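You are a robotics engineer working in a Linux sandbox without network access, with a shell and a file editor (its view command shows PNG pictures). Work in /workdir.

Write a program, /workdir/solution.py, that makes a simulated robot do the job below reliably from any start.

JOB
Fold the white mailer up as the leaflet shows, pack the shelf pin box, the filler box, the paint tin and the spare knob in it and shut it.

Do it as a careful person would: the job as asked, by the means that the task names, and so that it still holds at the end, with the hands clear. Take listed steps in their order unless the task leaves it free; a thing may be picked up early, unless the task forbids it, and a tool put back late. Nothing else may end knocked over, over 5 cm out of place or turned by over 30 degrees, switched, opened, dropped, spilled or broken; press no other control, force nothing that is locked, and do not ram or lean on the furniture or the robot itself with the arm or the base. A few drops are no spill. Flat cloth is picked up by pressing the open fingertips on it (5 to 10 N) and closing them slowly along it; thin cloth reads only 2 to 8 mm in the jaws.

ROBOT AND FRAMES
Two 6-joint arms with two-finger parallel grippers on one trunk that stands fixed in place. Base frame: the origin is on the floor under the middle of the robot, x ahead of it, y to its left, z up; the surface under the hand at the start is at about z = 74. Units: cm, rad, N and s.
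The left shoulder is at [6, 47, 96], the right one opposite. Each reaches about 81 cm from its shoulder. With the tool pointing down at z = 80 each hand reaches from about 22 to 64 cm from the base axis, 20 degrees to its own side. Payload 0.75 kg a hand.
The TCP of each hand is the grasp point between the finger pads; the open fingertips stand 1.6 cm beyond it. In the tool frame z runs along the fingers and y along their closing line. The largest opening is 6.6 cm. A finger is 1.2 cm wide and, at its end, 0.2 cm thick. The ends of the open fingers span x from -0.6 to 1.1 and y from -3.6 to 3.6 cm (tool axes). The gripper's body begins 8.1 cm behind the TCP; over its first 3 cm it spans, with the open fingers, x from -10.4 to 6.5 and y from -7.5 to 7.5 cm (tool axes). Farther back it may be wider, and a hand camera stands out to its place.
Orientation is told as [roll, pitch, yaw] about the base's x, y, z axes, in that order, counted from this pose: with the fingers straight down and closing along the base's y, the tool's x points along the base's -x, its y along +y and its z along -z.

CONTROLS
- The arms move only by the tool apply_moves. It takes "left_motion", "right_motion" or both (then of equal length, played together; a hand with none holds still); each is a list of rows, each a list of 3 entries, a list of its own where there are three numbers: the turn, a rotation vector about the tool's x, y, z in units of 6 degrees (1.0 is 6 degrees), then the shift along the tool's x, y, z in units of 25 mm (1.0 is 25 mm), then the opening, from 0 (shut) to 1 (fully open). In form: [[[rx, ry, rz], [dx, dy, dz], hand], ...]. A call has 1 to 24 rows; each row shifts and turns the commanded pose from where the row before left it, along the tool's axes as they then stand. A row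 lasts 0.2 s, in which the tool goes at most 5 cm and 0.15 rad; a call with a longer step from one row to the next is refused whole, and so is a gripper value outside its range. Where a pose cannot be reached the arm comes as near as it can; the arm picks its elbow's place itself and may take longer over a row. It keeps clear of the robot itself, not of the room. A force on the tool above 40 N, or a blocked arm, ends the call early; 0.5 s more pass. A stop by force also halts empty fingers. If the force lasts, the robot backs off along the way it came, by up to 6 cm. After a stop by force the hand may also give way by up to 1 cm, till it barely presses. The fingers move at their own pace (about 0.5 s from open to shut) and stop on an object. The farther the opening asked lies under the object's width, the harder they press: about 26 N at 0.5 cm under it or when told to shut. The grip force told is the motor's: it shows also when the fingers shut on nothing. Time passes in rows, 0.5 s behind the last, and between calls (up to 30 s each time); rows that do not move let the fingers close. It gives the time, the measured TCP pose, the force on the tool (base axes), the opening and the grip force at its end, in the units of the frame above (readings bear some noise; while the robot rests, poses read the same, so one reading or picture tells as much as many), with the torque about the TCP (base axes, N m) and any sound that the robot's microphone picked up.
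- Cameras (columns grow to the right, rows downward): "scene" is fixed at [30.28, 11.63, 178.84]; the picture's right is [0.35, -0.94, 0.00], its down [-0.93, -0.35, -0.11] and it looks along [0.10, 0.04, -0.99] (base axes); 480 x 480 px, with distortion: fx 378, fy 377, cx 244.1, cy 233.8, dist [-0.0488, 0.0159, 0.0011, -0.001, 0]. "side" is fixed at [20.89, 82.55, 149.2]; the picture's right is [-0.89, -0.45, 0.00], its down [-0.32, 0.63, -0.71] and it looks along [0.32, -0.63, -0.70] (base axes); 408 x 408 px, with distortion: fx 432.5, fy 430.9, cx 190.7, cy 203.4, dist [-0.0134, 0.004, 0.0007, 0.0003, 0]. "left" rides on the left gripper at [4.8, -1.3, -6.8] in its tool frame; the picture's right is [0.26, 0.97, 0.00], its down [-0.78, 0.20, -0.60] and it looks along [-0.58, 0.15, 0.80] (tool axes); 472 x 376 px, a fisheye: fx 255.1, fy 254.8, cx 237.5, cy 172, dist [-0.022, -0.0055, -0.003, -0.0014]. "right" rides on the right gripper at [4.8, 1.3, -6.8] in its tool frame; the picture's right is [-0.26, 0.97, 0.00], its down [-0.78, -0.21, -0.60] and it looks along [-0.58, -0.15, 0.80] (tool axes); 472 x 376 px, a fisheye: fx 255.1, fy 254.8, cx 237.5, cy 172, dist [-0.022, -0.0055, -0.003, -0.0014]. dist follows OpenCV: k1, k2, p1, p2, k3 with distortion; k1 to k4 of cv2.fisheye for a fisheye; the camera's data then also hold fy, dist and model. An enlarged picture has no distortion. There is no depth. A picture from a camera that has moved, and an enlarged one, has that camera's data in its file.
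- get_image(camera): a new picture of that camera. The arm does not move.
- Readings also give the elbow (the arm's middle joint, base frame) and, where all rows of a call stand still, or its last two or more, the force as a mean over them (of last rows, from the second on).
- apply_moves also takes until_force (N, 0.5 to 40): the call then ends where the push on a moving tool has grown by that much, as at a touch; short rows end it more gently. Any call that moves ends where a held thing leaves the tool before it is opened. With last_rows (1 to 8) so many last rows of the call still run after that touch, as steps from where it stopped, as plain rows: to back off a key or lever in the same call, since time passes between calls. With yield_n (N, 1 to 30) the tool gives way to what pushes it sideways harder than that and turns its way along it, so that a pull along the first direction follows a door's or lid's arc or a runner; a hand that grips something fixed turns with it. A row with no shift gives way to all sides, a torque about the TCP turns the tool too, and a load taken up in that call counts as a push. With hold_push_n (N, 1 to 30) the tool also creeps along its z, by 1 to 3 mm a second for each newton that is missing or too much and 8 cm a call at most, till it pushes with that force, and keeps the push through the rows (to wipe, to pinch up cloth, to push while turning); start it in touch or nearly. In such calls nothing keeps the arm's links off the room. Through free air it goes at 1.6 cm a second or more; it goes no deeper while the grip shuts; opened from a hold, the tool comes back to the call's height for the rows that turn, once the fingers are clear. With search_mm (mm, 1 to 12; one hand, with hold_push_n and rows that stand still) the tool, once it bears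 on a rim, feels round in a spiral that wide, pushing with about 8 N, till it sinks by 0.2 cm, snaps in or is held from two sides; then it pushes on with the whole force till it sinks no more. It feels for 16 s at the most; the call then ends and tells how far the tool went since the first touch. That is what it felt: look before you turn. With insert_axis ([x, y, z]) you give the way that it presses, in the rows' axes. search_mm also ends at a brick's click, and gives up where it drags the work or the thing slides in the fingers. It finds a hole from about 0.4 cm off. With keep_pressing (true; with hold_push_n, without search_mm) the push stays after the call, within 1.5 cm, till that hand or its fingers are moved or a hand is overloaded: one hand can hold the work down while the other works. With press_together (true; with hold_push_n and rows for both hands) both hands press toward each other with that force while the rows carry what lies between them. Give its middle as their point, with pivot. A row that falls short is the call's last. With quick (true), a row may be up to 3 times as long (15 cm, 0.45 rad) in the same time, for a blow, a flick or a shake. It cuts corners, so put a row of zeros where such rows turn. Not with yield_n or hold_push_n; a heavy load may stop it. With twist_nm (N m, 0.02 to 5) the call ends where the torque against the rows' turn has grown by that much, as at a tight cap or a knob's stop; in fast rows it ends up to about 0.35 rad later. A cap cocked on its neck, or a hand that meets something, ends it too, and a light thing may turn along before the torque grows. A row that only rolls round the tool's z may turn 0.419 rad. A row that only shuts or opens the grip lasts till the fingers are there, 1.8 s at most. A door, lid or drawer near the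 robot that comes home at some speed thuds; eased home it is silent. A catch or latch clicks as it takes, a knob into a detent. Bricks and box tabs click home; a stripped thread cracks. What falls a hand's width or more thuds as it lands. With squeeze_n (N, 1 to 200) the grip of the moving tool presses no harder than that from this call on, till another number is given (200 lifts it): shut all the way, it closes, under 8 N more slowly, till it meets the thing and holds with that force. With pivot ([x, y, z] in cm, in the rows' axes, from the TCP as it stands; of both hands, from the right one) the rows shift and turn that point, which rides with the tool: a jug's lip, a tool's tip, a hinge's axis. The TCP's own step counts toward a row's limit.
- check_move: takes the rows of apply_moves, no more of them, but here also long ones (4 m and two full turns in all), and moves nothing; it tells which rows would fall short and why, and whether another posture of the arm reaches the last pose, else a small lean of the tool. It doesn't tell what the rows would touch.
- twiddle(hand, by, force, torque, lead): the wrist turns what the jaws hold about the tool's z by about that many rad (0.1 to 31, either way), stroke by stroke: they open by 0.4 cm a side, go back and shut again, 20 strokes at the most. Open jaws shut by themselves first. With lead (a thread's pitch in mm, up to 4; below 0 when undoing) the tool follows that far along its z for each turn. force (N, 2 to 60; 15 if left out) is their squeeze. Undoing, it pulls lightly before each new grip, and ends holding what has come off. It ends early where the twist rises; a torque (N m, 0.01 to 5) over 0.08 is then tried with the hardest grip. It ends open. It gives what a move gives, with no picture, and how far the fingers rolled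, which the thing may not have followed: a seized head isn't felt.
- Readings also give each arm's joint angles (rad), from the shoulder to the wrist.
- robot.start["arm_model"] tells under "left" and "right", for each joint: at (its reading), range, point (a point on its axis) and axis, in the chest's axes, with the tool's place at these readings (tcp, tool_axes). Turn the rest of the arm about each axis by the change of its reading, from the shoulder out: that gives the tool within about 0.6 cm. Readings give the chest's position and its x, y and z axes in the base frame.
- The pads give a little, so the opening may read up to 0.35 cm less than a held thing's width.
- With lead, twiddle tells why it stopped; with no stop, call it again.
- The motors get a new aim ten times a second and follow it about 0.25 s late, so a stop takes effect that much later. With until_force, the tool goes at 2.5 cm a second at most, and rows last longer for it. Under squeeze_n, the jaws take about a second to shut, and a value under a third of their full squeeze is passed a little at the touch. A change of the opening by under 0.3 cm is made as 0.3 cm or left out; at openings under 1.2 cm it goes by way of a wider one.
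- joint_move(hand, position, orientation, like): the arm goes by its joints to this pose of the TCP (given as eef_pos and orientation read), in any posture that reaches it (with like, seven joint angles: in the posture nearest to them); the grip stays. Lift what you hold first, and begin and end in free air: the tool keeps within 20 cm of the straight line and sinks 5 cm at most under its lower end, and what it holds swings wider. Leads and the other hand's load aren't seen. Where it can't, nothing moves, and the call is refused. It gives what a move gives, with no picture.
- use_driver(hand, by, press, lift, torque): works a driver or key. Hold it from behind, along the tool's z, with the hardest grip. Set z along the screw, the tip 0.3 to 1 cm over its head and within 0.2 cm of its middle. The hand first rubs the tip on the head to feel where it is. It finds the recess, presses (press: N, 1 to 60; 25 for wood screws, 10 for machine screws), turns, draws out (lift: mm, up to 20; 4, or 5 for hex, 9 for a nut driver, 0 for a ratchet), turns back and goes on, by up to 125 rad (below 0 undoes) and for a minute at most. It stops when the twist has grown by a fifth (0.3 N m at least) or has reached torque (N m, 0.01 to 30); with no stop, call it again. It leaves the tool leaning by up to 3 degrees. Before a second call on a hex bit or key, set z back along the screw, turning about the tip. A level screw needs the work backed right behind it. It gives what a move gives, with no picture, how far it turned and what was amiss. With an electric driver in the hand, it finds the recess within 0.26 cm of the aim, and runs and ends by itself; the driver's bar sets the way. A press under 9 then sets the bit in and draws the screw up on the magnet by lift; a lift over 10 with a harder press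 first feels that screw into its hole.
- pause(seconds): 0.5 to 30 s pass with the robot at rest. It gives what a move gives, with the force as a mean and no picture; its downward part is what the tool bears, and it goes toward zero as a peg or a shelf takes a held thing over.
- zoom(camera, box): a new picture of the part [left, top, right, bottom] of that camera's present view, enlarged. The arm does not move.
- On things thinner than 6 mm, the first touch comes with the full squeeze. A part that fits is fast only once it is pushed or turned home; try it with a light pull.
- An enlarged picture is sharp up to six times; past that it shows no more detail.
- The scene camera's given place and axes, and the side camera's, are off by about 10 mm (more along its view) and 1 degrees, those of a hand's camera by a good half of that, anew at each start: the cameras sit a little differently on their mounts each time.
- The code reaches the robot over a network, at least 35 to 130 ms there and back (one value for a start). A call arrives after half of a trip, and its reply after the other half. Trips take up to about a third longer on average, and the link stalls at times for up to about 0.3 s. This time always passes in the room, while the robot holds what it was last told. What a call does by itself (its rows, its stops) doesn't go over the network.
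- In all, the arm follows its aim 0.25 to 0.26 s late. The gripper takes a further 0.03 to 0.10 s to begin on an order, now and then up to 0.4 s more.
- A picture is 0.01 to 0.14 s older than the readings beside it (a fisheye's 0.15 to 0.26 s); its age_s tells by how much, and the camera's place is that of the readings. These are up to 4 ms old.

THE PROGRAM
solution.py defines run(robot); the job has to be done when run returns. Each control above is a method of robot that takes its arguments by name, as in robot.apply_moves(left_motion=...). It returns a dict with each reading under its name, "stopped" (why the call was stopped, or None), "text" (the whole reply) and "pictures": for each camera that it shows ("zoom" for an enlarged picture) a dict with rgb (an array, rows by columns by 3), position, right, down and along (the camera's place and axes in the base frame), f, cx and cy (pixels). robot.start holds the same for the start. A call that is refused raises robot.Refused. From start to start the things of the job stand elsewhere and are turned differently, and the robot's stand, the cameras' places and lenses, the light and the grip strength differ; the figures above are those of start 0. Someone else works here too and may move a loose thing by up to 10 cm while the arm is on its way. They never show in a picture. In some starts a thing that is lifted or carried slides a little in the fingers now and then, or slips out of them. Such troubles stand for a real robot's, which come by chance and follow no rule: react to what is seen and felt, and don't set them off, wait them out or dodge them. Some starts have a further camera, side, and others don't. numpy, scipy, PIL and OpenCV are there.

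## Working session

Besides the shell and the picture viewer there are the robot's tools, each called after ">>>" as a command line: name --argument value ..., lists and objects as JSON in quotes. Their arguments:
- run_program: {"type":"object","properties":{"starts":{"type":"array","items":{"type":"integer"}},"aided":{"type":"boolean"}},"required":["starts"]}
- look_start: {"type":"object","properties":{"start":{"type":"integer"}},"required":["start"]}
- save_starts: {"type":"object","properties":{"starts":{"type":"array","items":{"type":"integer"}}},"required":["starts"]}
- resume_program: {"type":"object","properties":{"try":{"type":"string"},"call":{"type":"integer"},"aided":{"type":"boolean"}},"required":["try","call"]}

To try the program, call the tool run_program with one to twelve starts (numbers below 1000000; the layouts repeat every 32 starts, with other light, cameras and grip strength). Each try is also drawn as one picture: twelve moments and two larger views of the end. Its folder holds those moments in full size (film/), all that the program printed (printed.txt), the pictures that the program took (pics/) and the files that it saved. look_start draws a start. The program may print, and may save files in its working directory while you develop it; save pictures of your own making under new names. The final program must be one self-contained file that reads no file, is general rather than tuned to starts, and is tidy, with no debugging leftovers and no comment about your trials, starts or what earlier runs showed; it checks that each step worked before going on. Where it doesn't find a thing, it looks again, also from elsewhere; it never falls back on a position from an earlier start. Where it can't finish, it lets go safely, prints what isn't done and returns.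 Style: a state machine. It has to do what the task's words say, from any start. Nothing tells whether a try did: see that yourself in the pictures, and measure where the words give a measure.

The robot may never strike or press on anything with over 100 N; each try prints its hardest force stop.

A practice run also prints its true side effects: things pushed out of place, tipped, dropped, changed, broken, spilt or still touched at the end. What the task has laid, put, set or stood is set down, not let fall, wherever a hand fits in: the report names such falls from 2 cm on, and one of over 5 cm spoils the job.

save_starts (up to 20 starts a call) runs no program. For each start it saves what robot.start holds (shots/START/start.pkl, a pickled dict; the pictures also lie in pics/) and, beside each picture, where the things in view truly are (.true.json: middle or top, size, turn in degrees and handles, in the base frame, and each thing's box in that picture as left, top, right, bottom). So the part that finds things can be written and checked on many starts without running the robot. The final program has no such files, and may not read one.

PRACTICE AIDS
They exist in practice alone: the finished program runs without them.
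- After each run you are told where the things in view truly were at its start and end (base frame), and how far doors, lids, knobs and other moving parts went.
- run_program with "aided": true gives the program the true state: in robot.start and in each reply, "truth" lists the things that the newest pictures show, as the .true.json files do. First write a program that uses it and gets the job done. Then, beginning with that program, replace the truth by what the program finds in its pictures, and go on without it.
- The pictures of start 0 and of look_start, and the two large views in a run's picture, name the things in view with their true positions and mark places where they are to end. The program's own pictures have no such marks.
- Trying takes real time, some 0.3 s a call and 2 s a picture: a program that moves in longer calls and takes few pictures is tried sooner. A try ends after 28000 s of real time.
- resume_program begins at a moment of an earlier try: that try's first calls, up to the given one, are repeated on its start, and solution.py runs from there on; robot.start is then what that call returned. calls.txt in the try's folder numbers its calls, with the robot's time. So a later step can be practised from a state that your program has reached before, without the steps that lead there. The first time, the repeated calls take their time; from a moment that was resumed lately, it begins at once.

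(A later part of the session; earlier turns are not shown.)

>>> run_program --starts '[167,172,179,180,181,182,183,184,185,186,187,188]'

```text
start 167: the program ran to its end; ended at 1315 s after 694 calls; force stops 0; side effects: none; picture: runs/104_start167/film.png
truly, at the start (base frame, cm): white mailer middle [41.6, 24.2, 74.1], turned 36.0 degrees; shelf pin box middle [44.5, -9.5, 75.4], turned -107.0 degrees; white mailer inside top [41.3, 24.6, 74.3], turned 36.0 degrees; filler box middle [40.9, -16.4, 75.3], turned -24.0 degrees; paint tin middle [35.5, -6.0, 75.5], turned -111.0 degrees; spare knob middle [32.4, -12.8, 75.5], turned -111.0 degrees; shallow blue tray middle [38.6, -11.2, 74.7], turned -111.0 degrees; white mailer left outer wall middle [32.1, 17.3, 74.1], turned to -0.0 degrees (shut 90.0, open 0.0); white mailer left back ear middle [28.0, 24.4, 74.1], turned to 0.0 degrees (shut 90.0, open 0.0); white mailer back wall middle [36.7, 30.9, 74.1], turned to -0.0 degrees (shut 90.0, open 0.0); white mailer left wall top middle [29.5, 15.4, 74.1], turned to 0.0 degrees (shut 90.0, open 0.0); white mailer left front ear middle [37.7, 11.2, 74.1], turned to -0.0 degrees (shut 90.0, open 0.0); white mailer left inner wall middle [26.9, 13.5, 74.1], turned to 0.0 degrees (shut 90.0, open 0.0); white mailer front wall middle [46.5, 17.6, 74.1], turned to 0.0 degrees (shut 90.0, open 0.0); white mailer left lid wing middle [23.9, 31.7, 74.1], turned to 0.0 degrees (shut 90.0, open 0.0); white mailer lid middle [31.8, 37.5, 74.1], turned to -0.0 degrees (shut 90.0, open 0.0)
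truly, at the end (base frame, cm): white mailer middle [44.6, 20.0, 74.2], turned -39.0 degrees; shelf pin box middle [47.3, 17.6, 75.3], turned 51.0 degrees; white mailer inside top [44.9, 20.3, 74.3], turned -39.0 degrees; filler box middle [41.3, 23.0, 75.2], turned 50.0 degrees; paint tin middle [45.2, 22.9, 75.4], turned 68.0 degrees; spare knob middle [42.6, 20.0, 75.4], turned -21.0 degrees; white mailer left wall top middle [38.0, 25.4, 79.9], turned to 93.9 degrees (shut 90.0, open 0.0); white mailer left back ear middle [39.9, 27.7, 76.9], turned to 89.5 degrees (shut 90.0, open 0.0); white mailer left outer wall middle [37.8, 25.6, 77.1], turned to 89.5 degrees (shut 90.0, open 0.0); white mailer left lid wing middle [38.9, 24.8, 77.6], turned to 96.6 degrees (shut 90.0, open 0.0); white mailer left inner wall middle [38.3, 25.2, 77.1], turned to 85.4 degrees (shut 90.0, open 0.0); white mailer left front ear middle [36.1, 23.0, 76.9], turned to 89.5 degrees (shut 90.0, open 0.0); white mailer back wall middle [48.0, 24.2, 77.1], turned to 91.3 degrees (shut 90.0, open 0.0); white mailer lid middle [44.7, 20.1, 79.7], turned to 91.1 degrees (shut 90.0, open 0.0); white mailer tuck flap middle [41.4, 16.0, 77.0], turned to 88.4 degrees (shut 90.0, open 0.0); white mailer front wall middle [41.2, 15.8, 77.0], turned to 89.1 degrees (shut 90.0, open 0.0)
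truly, parts that move: white mailer left outer wall turns from 90 (shut) to 0 (open) degrees: -0 at the start, -0.5 to 90.5 on the way, 89.5 at the end; white mailer left back ear turns from 90 (shut) to 0 (open) degrees: 0 at the start, -1.4 to 152.8 on the way, 89.5 at the end; white mailer back wall turns from 90 (shut) to 0 (open) degrees: -0 at the start, -0.4 to 138.6 on the way, 91.3 at the end; white mailer left wall top turns from 90 (shut) to 0 (open) degrees: 0 at the start, -0.1 to 97.4 on the way, 93.9 at the end; white mailer left front ear turns from 90 (shut) to 0 (open) degrees: -0 at the start, -10.8 to 155 on the way, 89.5 at the end; white mailer left inner wall turns from 90 (shut) to 0 (open) degrees: 0 at the start, 0 to 108.5 on the way, 85.4 at the end; white mailer front wall turns from 90 (shut) to 0 (open) degrees: 0 at the start, 0 to 140.3 on the way, 89.1 at the end; white mailer left lid wing turns from 90 (shut) to 0 (open) degrees: 0 at the start, -0.2 to 165.1 on the way, 96.6 at the end
Trouble while packing the things: the filler box is not between the fingers
Trouble while folding the lid's wings: the mailer is not where it was expected
The mailer is folded, packed and shut.

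start 172: the program ran to its end; ended at 1246 s after 662 calls; force stops 0; side effects: none; picture: runs/104_start172/film.png
truly, at the start (base frame, cm): white mailer middle [37.9, 25.6, 74.1], turned -151.0 degrees; shelf pin box middle [34.0, -23.4, 75.4], turned 123.0 degrees; white mailer inside top [38.1, 25.2, 74.3], turned -151.0 degrees; filler box middle [31.0, -16.3, 75.3], turned -154.0 degrees; paint tin middle [42.4, -18.7, 75.5], turned 119.0 degrees; spare knob middle [39.1, -11.9, 75.5], turned 119.0 degrees; shallow blue tray middle [36.4, -17.8, 74.7], turned 119.0 degrees; white mailer right back ear middle [32.4, 13.2, 74.1], turned to 0.0 degrees (shut 90.0, open 0.0); white mailer right lid wing middle [37.4, 6.4, 74.1], turned to 0.0 degrees (shut 90.0, open 0.0); white mailer right outer wall middle [27.7, 19.9, 74.1], turned to -0.0 degrees (shut 90.0, open 0.0); white mailer right wall top middle [24.8, 18.3, 74.1], turned to -0.0 degrees (shut 90.0, open 0.0); white mailer back wall middle [42.0, 18.3, 74.1], turned to -0.0 degrees (shut 90.0, open 0.0); white mailer right inner wall middle [22.1, 16.7, 74.1], turned to -0.0 degrees (shut 90.0, open 0.0); white mailer lid middle [45.9, 11.2, 74.1], turned to -0.0 degrees (shut 90.0, open 0.0); white mailer right front ear middle [24.5, 27.4, 74.1], turned to -0.0 degrees (shut 90.0, open 0.0); white mailer tuck flap middle [49.7, 4.4, 74.1], turned to -0.0 degrees (shut 90.0, open 0.0)
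truly, at the end (base frame, cm): white mailer middle [48.2, 13.3, 74.1], turned -48.0 degrees; shelf pin box middle [51.0, 10.5, 75.3], turned -137.0 degrees; white mailer inside top [48.5, 13.6, 74.3], turned -48.0 degrees; filler box middle [45.2, 16.9, 75.2], turned -139.0 degrees; paint tin middle [49.5, 15.8, 75.4], turned -115.0 degrees; spare knob middle [46.5, 12.9, 75.4], turned 128.0 degrees; white mailer left wall top middle [42.5, 19.6, 79.9], turned to 93.1 degrees (shut 90.0, open 0.0); shallow blue tray middle [37.2, -18.0, 74.7], turned 121.0 degrees; white mailer left back ear middle [44.7, 21.6, 76.9], turned to 89.5 degrees (shut 90.0, open 0.0); white mailer left outer wall middle [42.3, 19.9, 77.1], turned to 89.5 degrees (shut 90.0, open 0.0); white mailer left lid wing middle [43.2, 18.9, 77.6], turned to 94.9 degrees (shut 90.0, open 0.0); white mailer left inner wall middle [42.8, 19.3, 77.1], turned to 86.2 degrees (shut 90.0, open 0.0); white mailer left front ear middle [40.2, 17.6, 76.9], turned to 89.5 degrees (shut 90.0, open 0.0); white mailer lid middle [48.2, 13.3, 79.7], turned to 91.3 degrees (shut 90.0, open 0.0); white mailer back wall middle [52.2, 16.9, 77.1], turned to 91.3 degrees (shut 90.0, open 0.0)
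truly, parts that move: white mailer right back ear turns from 90 (shut) to 0 (open) degrees: 0 at the start, -5.8 to 149.9 on the way, 89.5 at the end; white mailer right lid wing turns from 90 (shut) to 0 (open) degrees: 0 at the start, 0 to 154.2 on the way, 90 at the end; white mailer right outer wall turns from 90 (shut) to 0 (open) degrees: -0 at the start, -0 to 90.4 on the way, 89.5 at the end; white mailer right wall top turns from 90 (shut) to 0 (open) degrees: -0 at the start, -0.1 to 99.5 on the way, 92.7 at the end; white mailer back wall turns from 90 (shut) to 0 (open) degrees: -0 at the start, -0.3 to 138.2 on the way, 91.3 at the end; white mailer right inner wall turns from 90 (shut) to 0 (open) degrees: -0 at the start, -0 to 100.8 on the way, 86.6 at the end; white mailer lid turns from 90 (shut) to 0 (open) degrees: -0 at the start, -4.4 to 91.3 on the way, 91.3 at the end; white mailer right front ear turns from 90 (shut) to 0 (open) degrees: -0 at the start, -7.4 to 152.9 on the way, 89.5 at the end
The mailer is folded, packed and shut.

start 179: the program ran to its end; ended at 1262 s after 650 calls; force stops 0; side effects: none; picture: runs/104_start179/film.png
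truly, at the start (base frame, cm): white mailer middle [30.8, 18.2, 74.1], turned -98.0 degrees; shelf pin box middle [25.0, -10.2, 75.4], turned 6.0 degrees; white mailer inside top [31.2, 18.1, 74.3], turned -98.0 degrees; filler box middle [32.7, -10.7, 75.3], turned 89.0 degrees; paint tin middle [25.4, -19.8, 75.5], turned 2.0 degrees; spare knob middle [32.9, -19.9, 75.5], turned 2.0 degrees; shallow blue tray middle [28.9, -14.8, 74.7], turned 2.0 degrees; white mailer back wall middle [39.1, 17.1, 74.1], turned to -0.0 degrees (shut 90.0, open 0.0); white mailer right outer wall middle [29.2, 6.5, 74.1], turned to -0.0 degrees (shut 90.0, open 0.0); white mailer right back ear middle [37.4, 6.3, 74.1], turned to 0.0 degrees (shut 90.0, open 0.0); white mailer right wall top middle [28.8, 3.3, 74.1], turned to 0.0 degrees (shut 90.0, open 0.0); white mailer front wall middle [22.6, 19.3, 74.1], turned to 0.0 degrees (shut 90.0, open 0.0); white mailer right front ear middle [21.3, 8.5, 74.1], turned to -0.0 degrees (shut 90.0, open 0.0); white mailer right inner wall middle [28.4, 0.2, 74.1], turned to 0.0 degrees (shut 90.0, open 0.0); white mailer lid middle [47.1, 16.0, 74.1], turned to -0.0 degrees (shut 90.0, open 0.0); white mailer right lid wing middle [45.8, 6.2, 74.1], turned to 0.0 degrees (shut 90.0, open 0.0)
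truly, at the end (base frame, cm): white mailer middle [45.8, 13.7, 74.2], turned 143.0 degrees; shelf pin box middle [42.5, 15.8, 75.3], turned 53.0 degrees; white mailer inside top [45.6, 13.3, 74.3], turned 143.0 degrees; filler box middle [49.6, 10.8, 75.2], turned 51.0 degrees; paint tin middle [44.3, 11.1, 75.4], turned 80.0 degrees; spare knob middle [46.9, 14.1, 75.4], turned 43.0 degrees; white mailer right wall top middle [39.0, 18.8, 79.9], turned to 93.1 degrees (shut 90.0, open 0.0); white mailer right front ear middle [40.9, 21.2, 76.9], turned to 89.5 degrees (shut 90.0, open 0.0); white mailer right outer wall middle [38.8, 19.0, 77.1], turned to 89.5 degrees (shut 90.0, open 0.0); white mailer right lid wing middle [39.8, 18.1, 77.6], turned to 94.8 degrees (shut 90.0, open 0.0); white mailer right inner wall middle [39.3, 18.5, 77.1], turned to 86.2 degrees (shut 90.0, open 0.0); white mailer right back ear middle [37.3, 16.4, 76.9], turned to 89.5 degrees (shut 90.0, open 0.0); shallow blue tray middle [28.6, -14.1, 74.7], turned 2.0 degrees; white mailer front wall middle [49.1, 18.0, 77.0], turned to 89.2 degrees (shut 90.0, open 0.0); white mailer tuck flap middle [48.9, 17.8, 76.9], turned to 88.3 degrees (shut 90.0, open 0.0); white mailer lid middle [45.8, 13.6, 79.7], turned to 91.2 degrees (shut 90.0, open 0.0)
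truly, parts that move: white mailer back wall turns from 90 (shut) to 0 (open) degrees: -0 at the start, -0.2 to 138 on the way, 91.2 at the end; white mailer right outer wall turns from 90 (shut) to 0 (open) degrees: -0 at the start, -0.1 to 90.4 on the way, 89.5 at the end; white mailer right back ear turns from 90 (shut) to 0 (open) degrees: 0 at the start, -1.4 to 150.5 on the way, 89.5 at the end; white mailer right wall top turns from 90 (shut) to 0 (open) degrees: 0 at the start, -0.1 to 99.2 on the way, 93.1 at the end; white mailer front wall turns from 90 (shut) to 0 (open) degrees: 0 at the start, 0 to 139.2 on the way, 89.2 at the end; white mailer right front ear turns from 90 (shut) to 0 (open) degrees: -0 at the start, -7.1 to 157.3 on the way, 89.5 at the end; white mailer right inner wall turns from 90 (shut) to 0 (open) degrees: 0 at the start, 0 to 99.3 on the way, 86.2 at the end; white mailer lid turns from 90 (shut) to 0 (open) degrees: -0 at the start, -5.1 to 91.2 on the way, 91.2 at the end
The mailer is folded, packed and shut.

start 180: the program ran to its end; ended at 1337 s after 673 calls; force stops 0; side effects: none; picture: runs/104_start180/film.png
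truly, at the start (base frame, cm): white mailer middle [45.7, 27.2, 74.1], turned -71.0 degrees; shelf pin box middle [40.0, -13.8, 75.4], turned 101.0 degrees; white mailer inside top [46.1, 27.3, 74.3], turned -71.0 degrees; filler box middle [39.8, -6.0, 75.3], turned -176.0 degrees; paint tin middle [49.5, -12.6, 75.5], turned 97.0 degrees; spare knob middle [48.9, -5.1, 75.5], turned 97.0 degrees; shallow blue tray middle [44.2, -9.5, 74.7], turned 97.0 degrees; white mailer right front ear middle [41.6, 14.2, 74.1], turned to -0.0 degrees (shut 90.0, open 0.0); white mailer front wall middle [37.9, 24.4, 74.1], turned to 0.0 degrees (shut 90.0, open 0.0); white mailer right outer wall middle [49.6, 16.1, 74.1], turned to -0.0 degrees (shut 90.0, open 0.0); white mailer left front ear middle [34.4, 34.7, 74.1], turned to -0.0 degrees (shut 90.0, open 0.0); white mailer right wall top middle [50.6, 13.0, 74.1], turned to 0.0 degrees (shut 90.0, open 0.0); white mailer right inner wall middle [51.7, 10.0, 74.1], turned to 0.0 degrees (shut 90.0, open 0.0); white mailer left outer wall middle [41.9, 38.3, 74.1], turned to -0.0 degrees (shut 90.0, open 0.0); white mailer right back ear middle [57.0, 19.6, 74.1], turned to 0.0 degrees (shut 90.0, open 0.0); white mailer back wall middle [53.6, 29.9, 74.1], turned to -0.0 degrees (shut 90.0, open 0.0)
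truly, at the end (base frame, cm): white mailer middle [44.8, 13.6, 74.2], turned 134.0 degrees; shelf pin box middle [42.7, 16.5, 75.3], turned -134.0 degrees; white mailer inside top [44.6, 13.4, 74.3], turned 134.0 degrees; filler box middle [48.2, 10.2, 75.2], turned -137.0 degrees; paint tin middle [43.7, 11.6, 75.4], turned 2.0 degrees; spare knob middle [47.1, 14.4, 75.4], turned 145.0 degrees; white mailer right wall top middle [38.9, 19.8, 79.9], turned to 93.0 degrees (shut 90.0, open 0.0); white mailer right front ear middle [41.1, 21.9, 76.9], turned to 89.5 degrees (shut 90.0, open 0.0); white mailer right outer wall middle [38.7, 20.0, 77.1], turned to 89.5 degrees (shut 90.0, open 0.0); white mailer right lid wing middle [39.5, 19.1, 77.6], turned to 91.2 degrees (shut 90.0, open 0.0); white mailer right inner wall middle [39.2, 19.5, 77.1], turned to 86.3 degrees (shut 90.0, open 0.0); white mailer right back ear middle [36.8, 17.7, 76.9], turned to 89.5 degrees (shut 90.0, open 0.0); white mailer front wall middle [48.8, 17.4, 77.0], turned to 89.2 degrees (shut 90.0, open 0.0); white mailer tuck flap middle [48.5, 17.2, 77.0], turned to 88.4 degrees (shut 90.0, open 0.0); white mailer lid middle [44.8, 13.6, 79.7], turned to 91.1 degrees (shut 90.0, open 0.0)
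truly, parts that move: white mailer right front ear turns from 90 (shut) to 0 (open) degrees: -0 at the start, -9 to 157.9 on the way, 89.5 at the end; white mailer front wall turns from 90 (shut) to 0 (open) degrees: 0 at the start, -0.9 to 139.4 on the way, 89.2 at the end; white mailer right outer wall turns from 90 (shut) to 0 (open) degrees: -0 at the start, -0 to 90.5 on the way, 89.5 at the end; white mailer left front ear turns from 90 (shut) to 0 (open) degrees: -0 at the start, -7.7 to 153.2 on the way, 89.5 at the end; white mailer right wall top turns from 90 (shut) to 0 (open) degrees: 0 at the start, -0.1 to 98.8 on the way, 93 at the end; white mailer right inner wall turns from 90 (shut) to 0 (open) degrees: 0 at the start, 0 to 106.8 on the way, 86.3 at the end; white mailer left outer wall turns from 90 (shut) to 0 (open) degrees: -0 at the start, -0.4 to 90.4 on the way, 89.6 at the end; white mailer right back ear turns from 90 (shut) to 0 (open) degrees: 0 at the start, -1.4 to 154.7 on the way, 89.5 at the end
The mailer is folded, packed and shut.

start 181: the program ran to its end; ended at 1152 s after 604 calls; force stops 0; side effects: none; picture: runs/104_start181/film.png
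truly, at the start (base frame, cm): white mailer middle [44.6, 22.9, 74.1], turned -69.0 degrees; shelf pin box middle [42.1, -17.6, 75.4], turned 28.0 degrees; white mailer inside top [45.0, 23.0, 74.3], turned -69.0 degrees; filler box middle [49.4, -15.2, 75.3], turned 111.0 degrees; paint tin middle [46.0, -26.4, 75.5], turned 24.0 degrees; spare knob middle [53.0, -23.7, 75.5], turned 24.0 degrees; white mailer right front ear middle [40.8, 9.8, 74.1], turned to -0.0 degrees (shut 90.0, open 0.0); white mailer front wall middle [36.8, 20.0, 74.1], turned to 0.0 degrees (shut 90.0, open 0.0); white mailer right outer wall middle [48.7, 11.9, 74.1], turned to -0.0 degrees (shut 90.0, open 0.0); white mailer right wall top middle [49.9, 8.8, 74.1], turned to 0.0 degrees (shut 90.0, open 0.0); white mailer left front ear middle [33.1, 30.2, 74.1], turned to -0.0 degrees (shut 90.0, open 0.0); white mailer right inner wall middle [51.0, 5.9, 74.1], turned to 0.0 degrees (shut 90.0, open 0.0); white mailer left outer wall middle [40.4, 33.9, 74.1], turned to -0.0 degrees (shut 90.0, open 0.0); white mailer right back ear middle [56.0, 15.6, 74.1], turned to 0.0 degrees (shut 90.0, open 0.0); white mailer back wall middle [52.4, 25.8, 74.1], turned to -0.0 degrees (shut 90.0, open 0.0); shallow blue tray middle [47.4, -20.5, 74.7], turned 24.0 degrees
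truly, at the end (base frame, cm): white mailer middle [45.4, 14.1, 74.2], turned 144.0 degrees; white mailer inside top [45.1, 13.7, 74.3], turned 144.0 degrees; paint tin middle [44.0, 11.6, 75.4], turned 152.0 degrees; spare knob middle [47.0, 14.6, 75.4], turned -63.0 degrees; white mailer right wall top middle [38.5, 19.1, 79.9], turned to 93.2 degrees (shut 90.0, open 0.0); white mailer right front ear middle [40.3, 21.6, 76.9], turned to 89.5 degrees (shut 90.0, open 0.0); shallow blue tray middle [47.8, -20.6, 74.7], turned 24.0 degrees; white mailer right outer wall middle [38.2, 19.3, 77.1], turned to 89.5 degrees (shut 90.0, open 0.0); white mailer right lid wing middle [39.2, 18.5, 77.6], turned to 93.4 degrees (shut 90.0, open 0.0); white mailer right inner wall middle [38.8, 18.9, 77.1], turned to 86.1 degrees (shut 90.0, open 0.0); white mailer right back ear middle [36.8, 16.7, 76.9], turned to 89.5 degrees (shut 90.0, open 0.0); white mailer front wall middle [48.6, 18.4, 77.0], turned to 89.2 degrees (shut 90.0, open 0.0); white mailer tuck flap middle [48.4, 18.2, 77.0], turned to 88.5 degrees (shut 90.0, open 0.0); white mailer lid middle [45.4, 14.0, 79.7], turned to 91.1 degrees (shut 90.0, open 0.0)
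truly, parts that move: white mailer right front ear turns from 90 (shut) to 0 (open) degrees: -0 at the start, -8.3 to 153.7 on the way, 89.5 at the end; white mailer front wall turns from 90 (shut) to 0 (open) degrees: 0 at the start, 0 to 139.1 on the way, 89.2 at the end; white mailer right outer wall turns from 90 (shut) to 0 (open) degrees: -0 at the start, -0 to 90.5 on the way, 89.5 at the end; white mailer right wall top turns from 90 (shut) to 0 (open) degrees: 0 at the start, -0.1 to 99 on the way, 93.2 at the end; white mailer left front ear turns from 90 (shut) to 0 (open) degrees: -0 at the start, -5.9 to 153.5 on the way, 89.5 at the end; white mailer right inner wall turns from 90 (shut) to 0 (open) degrees: 0 at the start, 0 to 100.9 on the way, 86.1 at the end; white mailer left outer wall turns from 90 (shut) to 0 (open) degrees: -0 at the start, -0.4 to 90.4 on the way, 89.6 at the end; white mailer right back ear turns from 90 (shut) to 0 (open) degrees: 0 at the start, -1.4 to 159.9 on the way, 89.5 at the end
The mailer is folded, packed and shut.

start 182: the program ran to its end; ended at 1217 s after 634 calls; force stops 0; side effects: none; picture: runs/104_start182/film.png
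truly, at the start (base frame, cm): white mailer middle [41.3, 24.6, 74.1], turned -92.0 degrees; shelf pin box middle [42.0, -19.9, 75.4], turned -147.0 degrees; white mailer inside top [41.7, 24.6, 74.3], turned -92.0 degrees; filler box middle [34.9, -22.9, 75.3], turned -64.0 degrees; paint tin middle [37.3, -11.5, 75.5], turned -151.0 degrees; spare knob middle [30.5, -14.8, 75.5], turned -151.0 degrees; white mailer front wall middle [33.0, 24.9, 74.1], turned to 0.0 degrees (shut 90.0, open 0.0); white mailer right front ear middle [32.7, 14.1, 74.1], turned to -0.0 degrees (shut 90.0, open 0.0); white mailer right outer wall middle [40.8, 12.9, 74.1], turned to -0.0 degrees (shut 90.0, open 0.0); white mailer right wall top middle [40.7, 9.6, 74.1], turned to 0.0 degrees (shut 90.0, open 0.0); shallow blue tray middle [36.4, -17.5, 74.7], turned -151.0 degrees; white mailer back wall middle [49.6, 24.3, 74.1], turned to -0.0 degrees (shut 90.0, open 0.0); white mailer right back ear middle [49.0, 13.5, 74.1], turned to 0.0 degrees (shut 90.0, open 0.0); white mailer right inner wall middle [40.6, 6.5, 74.1], turned to 0.0 degrees (shut 90.0, open 0.0); white mailer left front ear middle [33.6, 35.8, 74.1], turned to -0.0 degrees (shut 90.0, open 0.0); white mailer left outer wall middle [41.7, 36.4, 74.1], turned to -0.0 degrees (shut 90.0, open 0.0)
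truly, at the end (base frame, cm): white mailer middle [45.0, 14.3, 74.1], turned 134.0 degrees; shelf pin box middle [42.6, 17.1, 75.3], turned -135.0 degrees; white mailer inside top [44.7, 14.0, 74.3], turned 134.0 degrees; filler box middle [48.0, 11.0, 75.2], turned -136.0 degrees; paint tin middle [43.5, 12.4, 75.4], turned 128.0 degrees; spare knob middle [46.6, 14.5, 75.4], turned -154.0 degrees; white mailer right wall top middle [39.1, 20.4, 79.9], turned to 94.0 degrees (shut 90.0, open 0.0); white mailer right front ear middle [41.3, 22.6, 76.9], turned to 89.5 degrees (shut 90.0, open 0.0); white mailer right outer wall middle [38.8, 20.7, 77.1], turned to 89.5 degrees (shut 90.0, open 0.0); white mailer right lid wing middle [39.6, 19.8, 77.6], turned to 91.7 degrees (shut 90.0, open 0.0); shallow blue tray middle [36.4, -17.5, 74.7], turned -151.0 degrees; white mailer right inner wall middle [39.3, 20.2, 77.1], turned to 85.2 degrees (shut 90.0, open 0.0); white mailer right back ear middle [36.9, 18.4, 76.9], turned to 89.5 degrees (shut 90.0, open 0.0); white mailer front wall middle [48.9, 18.1, 77.0], turned to 89.2 degrees (shut 90.0, open 0.0); white mailer lid middle [45.0, 14.3, 79.7], turned to 91.1 degrees (shut 90.0, open 0.0); white mailer tuck flap middle [48.7, 17.9, 77.0], turned to 88.5 degrees (shut 90.0, open 0.0)
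truly, parts that move: white mailer front wall turns from 90 (shut) to 0 (open) degrees: 0 at the start, -0.1 to 139.5 on the way, 89.2 at the end; white mailer right front ear turns from 90 (shut) to 0 (open) degrees: -0 at the start, -9.1 to 155.7 on the way, 89.5 at the end; white mailer right outer wall turns from 90 (shut) to 0 (open) degrees: -0 at the start, -0 to 90.5 on the way, 89.5 at the end; white mailer right wall top turns from 90 (shut) to 0 (open) degrees: 0 at the start, -0.5 to 99.3 on the way, 94 at the end; white mailer back wall turns from 90 (shut) to 0 (open) degrees: -0 at the start, -0.3 to 138.7 on the way, 91.2 at the end; white mailer right back ear turns from 90 (shut) to 0 (open) degrees: 0 at the start, -7.3 to 153.7 on the way, 89.5 at the end; white mailer right inner wall turns from 90 (shut) to 0 (open) degrees: 0 at the start, -0.3 to 100.2 on the way, 85.2 at the end; white mailer left front ear turns from 90 (shut) to 0 (open) degrees: -0 at the start, -8.4 to 154.9 on the way, 89.5 at the end
Trouble while folding the tuck flap: the mailer is not where it was expected
The mailer is folded, packed and shut.

start 183: the program ran to its end; ended at 1339 s after 708 calls; force stops 0; side effects: none; picture: runs/104_start183/film.png
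truly, at the start (base frame, cm): white mailer middle [38.9, 35.2, 74.1], turned -96.0 degrees; shelf pin box middle [39.4, -1.4, 75.4], turned -50.0 degrees; white mailer inside top [39.3, 35.1, 74.3], turned -96.0 degrees; filler box middle [43.3, -8.0, 75.3], turned 33.0 degrees; paint tin middle [31.6, -7.1, 75.5], turned -54.0 degrees; spare knob middle [35.8, -13.3, 75.5], turned -54.0 degrees; shallow blue tray middle [37.7, -7.2, 74.7], turned -54.0 degrees; white mailer back wall middle [47.1, 34.3, 74.1], turned to -0.0 degrees (shut 90.0, open 0.0); white mailer left outer wall middle [40.1, 46.8, 74.1], turned to -0.0 degrees (shut 90.0, open 0.0); white mailer left back ear middle [48.2, 45.1, 74.1], turned to 0.0 degrees (shut 90.0, open 0.0); white mailer front wall middle [30.6, 36.1, 74.1], turned to 0.0 degrees (shut 90.0, open 0.0); white mailer left wall top middle [40.5, 50.1, 74.1], turned to 0.0 degrees (shut 90.0, open 0.0); white mailer lid middle [55.2, 33.4, 74.1], turned to -0.0 degrees (shut 90.0, open 0.0); white mailer right back ear middle [45.8, 23.5, 74.1], turned to 0.0 degrees (shut 90.0, open 0.0); white mailer right outer wall middle [37.6, 23.5, 74.1], turned to -0.0 degrees (shut 90.0, open 0.0); white mailer left front ear middle [31.9, 46.8, 74.1], turned to -0.0 degrees (shut 90.0, open 0.0)
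truly, at the end (base frame, cm): white mailer middle [35.3, 26.0, 74.2], turned 3.0 degrees; shelf pin box middle [38.7, 26.0, 75.3], turned 90.0 degrees; white mailer inside top [35.2, 26.4, 74.3], turned 3.0 degrees; filler box middle [30.5, 25.8, 75.2], turned -87.0 degrees; paint tin middle [34.3, 29.3, 75.4], turned -30.0 degrees; spare knob middle [34.2, 25.1, 75.4], turned 82.0 degrees; white mailer back wall middle [35.0, 31.3, 77.1], turned to 91.3 degrees (shut 90.0, open 0.0); white mailer right wall top middle [43.8, 26.5, 79.9], turned to 93.1 degrees (shut 90.0, open 0.0); white mailer lid middle [35.3, 26.0, 79.7], turned to 91.1 degrees (shut 90.0, open 0.0); white mailer right back ear middle [43.6, 29.5, 76.9], turned to 89.5 degrees (shut 90.0, open 0.0); white mailer right lid wing middle [42.8, 26.5, 77.6], turned to 94.2 degrees (shut 90.0, open 0.0); white mailer left wall top middle [26.8, 25.5, 79.9], turned to 95.0 degrees (shut 90.0, open 0.0); white mailer right inner wall middle [43.4, 26.5, 77.1], turned to 86.2 degrees (shut 90.0, open 0.0); white mailer right outer wall middle [44.1, 26.5, 77.1], turned to 89.5 degrees (shut 90.0, open 0.0); white mailer left back ear middle [26.6, 28.5, 76.9], turned to 89.5 degrees (shut 90.0, open 0.0); white mailer left lid wing middle [27.6, 25.6, 77.6], turned to 89.9 degrees (shut 90.0, open 0.0)
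truly, parts that move: white mailer back wall turns from 90 (shut) to 0 (open) degrees: -0 at the start, -0.2 to 138.2 on the way, 91.3 at the end; white mailer left outer wall turns from 90 (shut) to 0 (open) degrees: -0 at the start, -0 to 90.4 on the way, 89.6 at the end; white mailer left back ear turns from 90 (shut) to 0 (open) degrees: 0 at the start, -1.4 to 157.8 on the way, 89.5 at the end; white mailer front wall turns from 90 (shut) to 0 (open) degrees: 0 at the start, -0.1 to 140.3 on the way, 89.2 at the end; white mailer left wall top turns from 90 (shut) to 0 (open) degrees: 0 at the start, -0.1 to 99.5 on the way, 95 at the end; white mailer lid turns from 90 (shut) to 0 (open) degrees: -0 at the start, -10.5 to 91.5 on the way, 91.1 at the end; white mailer right back ear turns from 90 (shut) to 0 (open) degrees: 0 at the start, -5.1 to 161.5 on the way, 89.5 at the end; white mailer right outer wall turns from 90 (shut) to 0 (open) degrees: -0 at the start, -0.2 to 90.5 on the way, 89.5 at the end
The mailer is folded, packed and shut.

start 184: the program ran to its end; ended at 1183 s after 602 calls; force stops 0; side effects: none; picture: runs/104_start184/film.png
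truly, at the start (base frame, cm): white mailer middle [41.7, 33.4, 74.1], turned -77.0 degrees; shelf pin box middle [37.6, -11.2, 75.4], turned 40.0 degrees; white mailer inside top [42.1, 33.5, 74.3], turned -77.0 degrees; filler box middle [44.3, -7.3, 75.3], turned 123.0 degrees; paint tin middle [43.3, -19.0, 75.5], turned 36.0 degrees; spare knob middle [49.6, -14.9, 75.5], turned 36.0 degrees; white mailer right front ear middle [36.1, 21.0, 74.1], turned to -0.0 degrees (shut 90.0, open 0.0); white mailer right wall top middle [45.0, 18.8, 74.1], turned to 0.0 degrees (shut 90.0, open 0.0); white mailer right outer wall middle [44.3, 21.9, 74.1], turned to -0.0 degrees (shut 90.0, open 0.0); white mailer right inner wall middle [45.7, 15.7, 74.1], turned to 0.0 degrees (shut 90.0, open 0.0); white mailer front wall middle [33.6, 31.6, 74.1], turned to 0.0 degrees (shut 90.0, open 0.0); shallow blue tray middle [43.4, -12.9, 74.7], turned 36.0 degrees; white mailer right back ear middle [52.0, 24.6, 74.1], turned to 0.0 degrees (shut 90.0, open 0.0); white mailer left front ear middle [31.4, 42.2, 74.1], turned to -0.0 degrees (shut 90.0, open 0.0); white mailer back wall middle [49.8, 35.2, 74.1], turned to -0.0 degrees (shut 90.0, open 0.0); white mailer left outer wall middle [39.1, 44.9, 74.1], turned to -0.0 degrees (shut 90.0, open 0.0)
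truly, at the end (base frame, cm): white mailer middle [46.3, 15.6, 74.2], turned 143.0 degrees; shelf pin box middle [43.4, 18.2, 75.3], turned -128.0 degrees; white mailer inside top [46.1, 15.2, 74.3], turned 143.0 degrees; filler box middle [49.1, 12.6, 75.2], turned 48.0 degrees; paint tin middle [44.4, 13.2, 75.4], turned -69.0 degrees; spare knob middle [48.9, 17.3, 75.4], turned 67.0 degrees; white mailer right wall top middle [39.5, 20.7, 79.9], turned to 94.0 degrees (shut 90.0, open 0.0); white mailer right front ear middle [41.4, 23.1, 76.9], turned to 89.5 degrees (shut 90.0, open 0.0); white mailer right outer wall middle [39.3, 20.9, 77.1], turned to 89.5 degrees (shut 90.0, open 0.0); white mailer right lid wing middle [40.2, 20.2, 77.6], turned to 90.2 degrees (shut 90.0, open 0.0); white mailer right inner wall middle [39.8, 20.5, 77.1], turned to 85.3 degrees (shut 90.0, open 0.0); white mailer right back ear middle [37.8, 18.3, 76.9], turned to 89.5 degrees (shut 90.0, open 0.0); white mailer front wall middle [49.6, 19.9, 77.0], turned to 89.2 degrees (shut 90.0, open 0.0); white mailer tuck flap middle [49.4, 19.6, 76.9], turned to 88.3 degrees (shut 90.0, open 0.0); white mailer lid middle [46.3, 15.5, 79.7], turned to 91.3 degrees (shut 90.0, open 0.0); shallow blue tray middle [43.5, -12.9, 74.7], turned 36.0 degrees
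truly, parts that move: white mailer right front ear turns from 90 (shut) to 0 (open) degrees: -0 at the start, -5.5 to 156.5 on the way, 89.5 at the end; white mailer right wall top turns from 90 (shut) to 0 (open) degrees: 0 at the start, -0.1 to 99.5 on the way, 94 at the end; white mailer right outer wall turns from 90 (shut) to 0 (open) degrees: -0 at the start, -0.1 to 90.5 on the way, 89.5 at the end; white mailer right inner wall turns from 90 (shut) to 0 (open) degrees: 0 at the start, -0.1 to 110.3 on the way, 85.3 at the end; white mailer front wall turns from 90 (shut) to 0 (open) degrees: 0 at the start, -0.3 to 137.8 on the way, 89.2 at the end; white mailer right back ear turns from 90 (shut) to 0 (open) degrees: 0 at the start, -1.4 to 157.9 on the way, 89.5 at the end; white mailer left front ear turns from 90 (shut) to 0 (open) degrees: -0 at the start, -4.7 to 152.6 on the way, 89.5 at the end; white mailer back wall turns from 90 (shut) to 0 (open) degrees: -0 at the start, -0.1 to 137.5 on the way, 91.3 at the end
The mailer is folded, packed and shut.

start 185: the program ran to its end; ended at 1294 s after 668 calls; force stops 0; side effects: none; picture: runs/104_start185/film.png
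truly, at the start (base frame, cm): white mailer middle [49.2, 24.1, 74.1], turned -55.0 degrees; shelf pin box middle [49.9, -17.4, 75.4], turned 166.0 degrees; white mailer inside top [49.5, 24.3, 74.3], turned -55.0 degrees; filler box middle [42.8, -14.3, 75.3], turned -111.0 degrees; paint tin middle [52.9, -8.3, 75.5], turned 162.0 degrees; spare knob middle [45.9, -5.6, 75.5], turned 162.0 degrees; shallow blue tray middle [47.9, -11.7, 74.7], turned 162.0 degrees; white mailer front wall middle [42.4, 19.3, 74.1], turned to 0.0 degrees (shut 90.0, open 0.0); white mailer left front ear middle [36.3, 28.3, 74.1], turned to -0.0 degrees (shut 90.0, open 0.0); white mailer right front ear middle [48.7, 10.5, 74.1], turned to -0.0 degrees (shut 90.0, open 0.0); white mailer left outer wall middle [42.5, 33.7, 74.1], turned to -0.0 degrees (shut 90.0, open 0.0); white mailer right outer wall middle [55.9, 14.4, 74.1], turned to -0.0 degrees (shut 90.0, open 0.0); white mailer left wall top middle [40.6, 36.4, 74.1], turned to 0.0 degrees (shut 90.0, open 0.0); white mailer right wall top middle [57.8, 11.8, 74.1], turned to 0.0 degrees (shut 90.0, open 0.0); white mailer back wall middle [56.0, 28.8, 74.1], turned to -0.0 degrees (shut 90.0, open 0.0); white mailer left inner wall middle [38.8, 39.0, 74.1], turned to 0.0 degrees (shut 90.0, open 0.0)
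truly, at the end (base frame, cm): white mailer middle [45.4, 16.8, 74.2], turned 140.0 degrees; shelf pin box middle [42.9, 19.4, 75.3], turned -129.0 degrees; white mailer inside top [45.1, 16.5, 74.3], turned 140.0 degrees; filler box middle [49.0, 13.8, 75.2], turned 50.0 degrees; paint tin middle [43.5, 13.9, 75.4], turned 55.0 degrees; white mailer right wall top middle [38.8, 22.2, 79.9], turned to 94.3 degrees (shut 90.0, open 0.0); white mailer right outer wall middle [38.6, 22.4, 77.1], turned to 89.5 degrees (shut 90.0, open 0.0); white mailer right lid wing middle [39.6, 21.5, 77.6], turned to 96.1 degrees (shut 90.0, open 0.0); white mailer right inner wall middle [39.1, 22.0, 77.1], turned to 85.0 degrees (shut 90.0, open 0.0); white mailer right back ear middle [36.9, 19.9, 76.9], turned to 89.5 degrees (shut 90.0, open 0.0); white mailer front wall middle [48.8, 21.0, 77.0], turned to 89.2 degrees (shut 90.0, open 0.0); white mailer tuck flap middle [48.7, 20.7, 77.0], turned to 88.4 degrees (shut 90.0, open 0.0); white mailer lid middle [45.4, 16.8, 79.7], turned to 91.2 degrees (shut 90.0, open 0.0); shallow blue tray middle [48.6, -11.7, 74.7], turned 161.0 degrees; white mailer back wall middle [42.0, 12.7, 77.1], turned to 91.3 degrees (shut 90.0, open 0.0)
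truly, parts that move: white mailer front wall turns from 90 (shut) to 0 (open) degrees: 0 at the start, 0 to 139.8 on the way, 89.2 at the end; white mailer left front ear turns from 90 (shut) to 0 (open) degrees: -0 at the start, -8.6 to 152.2 on the way, 89.5 at the end; white mailer right front ear turns from 90 (shut) to 0 (open) degrees: -0 at the start, -9.5 to 154.5 on the way, 89.5 at the end; white mailer left outer wall turns from 90 (shut) to 0 (open) degrees: -0 at the start, -0 to 90.4 on the way, 89.6 at the end; white mailer right outer wall turns from 90 (shut) to 0 (open) degrees: -0 at the start, -0 to 90.5 on the way, 89.5 at the end; white mailer left wall top turns from 90 (shut) to 0 (open) degrees: 0 at the start, -0.4 to 99.3 on the way, 95 at the end; white mailer right wall top turns from 90 (shut) to 0 (open) degrees: 0 at the start, -0.1 to 99.4 on the way, 94.3 at the end; white mailer back wall turns from 90 (shut) to 0 (open) degrees: -0 at the start, -0.2 to 138.5 on the way, 91.3 at the end
The mailer is folded, packed and shut.

start 186: the program ran to its end; ended at 1216 s after 636 calls; force stops 0; side effects: none; picture: runs/104_start186/film.png
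truly, at the start (base frame, cm): white mailer middle [42.3, 16.3, 74.1], turned -143.0 degrees; shelf pin box middle [38.0, -31.1, 75.4], turned 154.0 degrees; white mailer inside top [42.6, 16.0, 74.3], turned -143.0 degrees; filler box middle [31.7, -26.6, 75.3], turned -123.0 degrees; paint tin middle [42.8, -22.8, 75.5], turned 150.0 degrees; spare knob middle [36.5, -18.7, 75.5], turned 150.0 degrees; white mailer right outer wall middle [33.0, 9.2, 74.1], turned to -0.0 degrees (shut 90.0, open 0.0); white mailer right wall top middle [30.4, 7.3, 74.1], turned to 0.0 degrees (shut 90.0, open 0.0); white mailer right back ear middle [38.6, 3.3, 74.1], turned to 0.0 degrees (shut 90.0, open 0.0); white mailer right inner wall middle [27.8, 5.4, 74.1], turned to 0.0 degrees (shut 90.0, open 0.0); white mailer right front ear middle [28.8, 16.3, 74.1], turned to -0.0 degrees (shut 90.0, open 0.0); white mailer back wall middle [47.3, 9.7, 74.1], turned to -0.0 degrees (shut 90.0, open 0.0); white mailer right lid wing middle [44.4, -2.8, 74.1], turned to 0.0 degrees (shut 90.0, open 0.0); white mailer front wall middle [37.4, 22.9, 74.1], turned to 0.0 degrees (shut 90.0, open 0.0); white mailer lid middle [52.2, 3.2, 74.1], turned to -0.0 degrees (shut 90.0, open 0.0); shallow blue tray middle [37.2, -25.1, 74.7], turned 150.0 degrees
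truly, at the end (base frame, cm): white mailer middle [45.1, 14.6, 74.2], turned 135.0 degrees; shelf pin box middle [42.6, 17.2, 75.3], turned 46.0 degrees; white mailer inside top [44.8, 14.3, 74.3], turned 135.0 degrees; filler box middle [48.2, 11.3, 75.2], turned -136.0 degrees; paint tin middle [43.5, 12.6, 75.4], turned -78.0 degrees; spare knob middle [47.0, 15.1, 75.4], turned 36.0 degrees; shallow blue tray middle [37.3, -25.1, 74.7], turned 150.0 degrees; white mailer right wall top middle [39.1, 20.7, 79.9], turned to 93.3 degrees (shut 90.0, open 0.0); white mailer right front ear middle [41.3, 22.8, 76.9], turned to 89.5 degrees (shut 90.0, open 0.0); white mailer right outer wall middle [38.9, 20.9, 77.1], turned to 89.5 degrees (shut 90.0, open 0.0); white mailer right lid wing middle [39.7, 19.9, 77.6], turned to 93.1 degrees (shut 90.0, open 0.0); white mailer right inner wall middle [39.4, 20.4, 77.1], turned to 86.0 degrees (shut 90.0, open 0.0); white mailer front wall middle [49.0, 18.4, 77.0], turned to 89.2 degrees (shut 90.0, open 0.0); white mailer lid middle [45.1, 14.6, 79.7], turned to 91.1 degrees (shut 90.0, open 0.0); white mailer tuck flap middle [48.8, 18.2, 77.0], turned to 88.5 degrees (shut 90.0, open 0.0)
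truly, parts that move: white mailer right outer wall turns from 90 (shut) to 0 (open) degrees: -0 at the start, -0.1 to 90.4 on the way, 89.5 at the end; white mailer right wall top turns from 90 (shut) to 0 (open) degrees: 0 at the start, -0.7 to 99.4 on the way, 93.3 at the end; white mailer right back ear turns from 90 (shut) to 0 (open) degrees: 0 at the start, -6.1 to 155 on the way, 89.5 at the end; white mailer right inner wall turns from 90 (shut) to 0 (open) degrees: 0 at the start, -0.5 to 106.5 on the way, 86 at the end; white mailer right front ear turns from 90 (shut) to 0 (open) degrees: -0 at the start, -9.3 to 156 on the way, 89.5 at the end; white mailer back wall turns from 90 (shut) to 0 (open) degrees: -0 at the start, -0.2 to 138.3 on the way, 91.2 at the end; white mailer right lid wing turns from 90 (shut) to 0 (open) degrees: 0 at the start, -1.3 to 159.4 on the way, 93.1 at the end; white mailer front wall turns from 90 (shut) to 0 (open) degrees: 0 at the start, -1 to 139.6 on the way, 89.2 at the end
Trouble while packing the things: the filler box is not between the fingers
The mailer is folded, packed and shut.

start 187: the program ran to its end; ended at 1305 s after 680 calls; force stops 0; side effects: none; picture: runs/104_start187/film.png
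truly, at the start (base frame, cm): white mailer middle [34.2, 44.4, 74.1], turned -111.0 degrees; shelf pin box middle [39.0, 2.6, 75.4], turned -38.0 degrees; white mailer inside top [34.5, 44.2, 74.3], turned -111.0 degrees; filler box middle [44.2, -3.1, 75.3], turned 45.0 degrees; paint tin middle [32.6, -4.5, 75.5], turned -42.0 degrees; spare knob middle [38.0, -9.8, 75.5], turned -42.0 degrees; shallow blue tray middle [38.6, -3.4, 74.7], turned -42.0 degrees; white mailer right outer wall middle [30.0, 33.4, 74.1], turned to -0.0 degrees (shut 90.0, open 0.0); white mailer right wall top middle [28.9, 30.3, 74.1], turned to 0.0 degrees (shut 90.0, open 0.0); white mailer right back ear middle [38.0, 31.3, 74.1], turned to 0.0 degrees (shut 90.0, open 0.0); white mailer right inner wall middle [27.7, 27.4, 74.1], turned to 0.0 degrees (shut 90.0, open 0.0); white mailer right front ear middle [22.7, 37.1, 74.1], turned to -0.0 degrees (shut 90.0, open 0.0); white mailer back wall middle [41.9, 41.4, 74.1], turned to -0.0 degrees (shut 90.0, open 0.0); white mailer right lid wing middle [46.1, 29.3, 74.1], turned to 0.0 degrees (shut 90.0, open 0.0); white mailer front wall middle [26.4, 47.3, 74.1], turned to 0.0 degrees (shut 90.0, open 0.0); white mailer lid middle [49.5, 38.6, 74.1], turned to -0.0 degrees (shut 90.0, open 0.0)
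truly, at the end (base frame, cm): white mailer middle [44.2, 24.2, 74.2], turned 139.0 degrees; shelf pin box middle [41.6, 26.6, 75.3], turned -131.0 degrees; white mailer inside top [44.0, 23.9, 74.3], turned 139.0 degrees; filler box middle [47.6, 21.3, 75.2], turned 49.0 degrees; paint tin middle [43.2, 21.9, 75.4], turned -7.0 degrees; spare knob middle [45.5, 24.2, 75.4], turned -100.0 degrees; white mailer right wall top middle [37.8, 29.7, 79.9], turned to 93.1 degrees (shut 90.0, open 0.0); white mailer right front ear middle [39.8, 32.1, 76.9], turned to 89.5 degrees (shut 90.0, open 0.0); white mailer right lid wing middle [38.4, 29.1, 77.6], turned to 93.1 degrees (shut 90.0, open 0.0); white mailer right outer wall middle [37.5, 30.0, 77.1], turned to 89.5 degrees (shut 90.0, open 0.0); white mailer right inner wall middle [38.1, 29.5, 77.1], turned to 86.2 degrees (shut 90.0, open 0.0); white mailer right back ear middle [35.8, 27.5, 76.9], turned to 89.5 degrees (shut 90.0, open 0.0); white mailer lid middle [44.2, 24.2, 79.7], turned to 91.2 degrees (shut 90.0, open 0.0); white mailer front wall middle [47.8, 28.3, 77.0], turned to 89.2 degrees (shut 90.0, open 0.0); white mailer tuck flap middle [47.6, 28.1, 77.0], turned to 88.4 degrees (shut 90.0, open 0.0); white mailer back wall middle [40.8, 20.2, 77.1], turned to 91.3 degrees (shut 90.0, open 0.0)
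truly, parts that move: white mailer right outer wall turns from 90 (shut) to 0 (open) degrees: -0 at the start, -0 to 90.5 on the way, 89.5 at the end; white mailer right wall top turns from 90 (shut) to 0 (open) degrees: 0 at the start, -0.1 to 99.3 on the way, 93.1 at the end; white mailer right back ear turns from 90 (shut) to 0 (open) degrees: 0 at the start, -1.4 to 152.2 on the way, 89.5 at the end; white mailer right inner wall turns from 90 (shut) to 0 (open) degrees: 0 at the start, 0 to 112.6 on the way, 86.2 at the end; white mailer right front ear turns from 90 (shut) to 0 (open) degrees: -0 at the start, -11.8 to 157.2 on the way, 89.5 at the end; white mailer back wall turns from 90 (shut) to 0 (open) degrees: -0 at the start, -0.2 to 138.3 on the way, 91.3 at the end; white mailer right lid wing turns from 90 (shut) to 0 (open) degrees: 0 at the start, -0.2 to 159.2 on the way, 93.1 at the end; white mailer front wall turns from 90 (shut) to 0 (open) degrees: 0 at the start, 0 to 140.8 on the way, 89.2 at the end
The mailer is folded, packed and shut.

start 188: the program ran to its end; ended at 1226 s after 653 calls; force stops 0; side effects: none; picture: runs/104_start188/film.png
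truly, at the start (base frame, cm): white mailer middle [38.7, 35.4, 74.1], turned -70.0 degrees; shelf pin box middle [42.0, 3.0, 75.4], turned -50.0 degrees; white mailer inside top [39.1, 35.5, 74.3], turned -70.0 degrees; filler box middle [45.9, -3.7, 75.3], turned 33.0 degrees; paint tin middle [34.2, -2.6, 75.5], turned -54.0 degrees; spare knob middle [38.3, -8.9, 75.5], turned -54.0 degrees; shallow blue tray middle [40.3, -2.8, 74.7], turned -54.0 degrees; white mailer right inner wall middle [44.8, 18.3, 74.1], turned to 0.0 degrees (shut 90.0, open 0.0); white mailer front wall middle [30.9, 32.6, 74.1], turned to 0.0 degrees (shut 90.0, open 0.0); white mailer right outer wall middle [42.7, 24.3, 74.1], turned to -0.0 degrees (shut 90.0, open 0.0); white mailer right front ear middle [34.7, 22.4, 74.1], turned to -0.0 degrees (shut 90.0, open 0.0); white mailer right wall top middle [43.7, 21.3, 74.1], turned to 0.0 degrees (shut 90.0, open 0.0); white mailer back wall middle [46.5, 38.2, 74.1], turned to -0.0 degrees (shut 90.0, open 0.0); white mailer right back ear middle [50.0, 27.9, 74.1], turned to 0.0 degrees (shut 90.0, open 0.0); white mailer left outer wall middle [34.8, 46.5, 74.1], turned to -0.0 degrees (shut 90.0, open 0.0); white mailer left front ear middle [27.4, 42.9, 74.1], turned to -0.0 degrees (shut 90.0, open 0.0)
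truly, at the end (base frame, cm): white mailer middle [41.5, 22.2, 74.2], turned 149.0 degrees; shelf pin box middle [38.1, 24.1, 75.3], turned -121.0 degrees; white mailer inside top [41.3, 21.9, 74.3], turned 149.0 degrees; filler box middle [45.2, 19.7, 75.2], turned 58.0 degrees; paint tin middle [40.9, 19.9, 75.4], turned -1.0 degrees; spare knob middle [42.6, 22.7, 75.4], turned -112.0 degrees; white mailer right wall top middle [34.2, 26.6, 79.9], turned to 93.2 degrees (shut 90.0, open 0.0); white mailer right front ear middle [35.8, 29.2, 76.9], turned to 89.5 degrees (shut 90.0, open 0.0); white mailer right lid wing middle [34.9, 26.1, 77.6], turned to 91.5 degrees (shut 90.0, open 0.0); white mailer right outer wall middle [33.9, 26.8, 77.1], turned to 89.5 degrees (shut 90.0, open 0.0); white mailer right inner wall middle [34.6, 26.4, 77.1], turned to 86.1 degrees (shut 90.0, open 0.0); white mailer front wall middle [44.3, 26.9, 77.0], turned to 89.2 degrees (shut 90.0, open 0.0); white mailer tuck flap middle [44.2, 26.6, 77.0], turned to 88.4 degrees (shut 90.0, open 0.0); white mailer lid middle [41.5, 22.2, 79.7], turned to 91.2 degrees (shut 90.0, open 0.0); white mailer right back ear middle [32.7, 24.1, 76.9], turned to 89.5 degrees (shut 90.0, open 0.0); white mailer left wall top middle [48.8, 17.8, 79.9], turned to 95.0 degrees (shut 90.0, open 0.0)
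truly, parts that move: white mailer right inner wall turns from 90 (shut) to 0 (open) degrees: 0 at the start, 0 to 108.9 on the way, 86.1 at the end; white mailer front wall turns from 90 (shut) to 0 (open) degrees: 0 at the start, -0.1 to 140 on the way, 89.2 at the end; white mailer right outer wall turns from 90 (shut) to 0 (open) degrees: -0 at the start, -0 to 90.5 on the way, 89.5 at the end; white mailer right front ear turns from 90 (shut) to 0 (open) degrees: -0 at the start, -9.8 to 160.3 on the way, 89.5 at the end; white mailer right wall top turns from 90 (shut) to 0 (open) degrees: 0 at the start, -0.1 to 99.2 on the way, 93.2 at the end; white mailer back wall turns from 90 (shut) to 0 (open) degrees: -0 at the start, -0.1 to 138.9 on the way, 91.3 at the end; white mailer right back ear turns from 90 (shut) to 0 (open) degrees: 0 at the start, -7.9 to 160 on the way, 89.5 at the end; white mailer left outer wall turns from 90 (shut) to 0 (open) degrees: -0 at the start, -0 to 90.3 on the way, 89.6 at the end
Trouble while folding the tuck flap: the mailer is not where it was expected
The mailer is folded, packed and shut.
```

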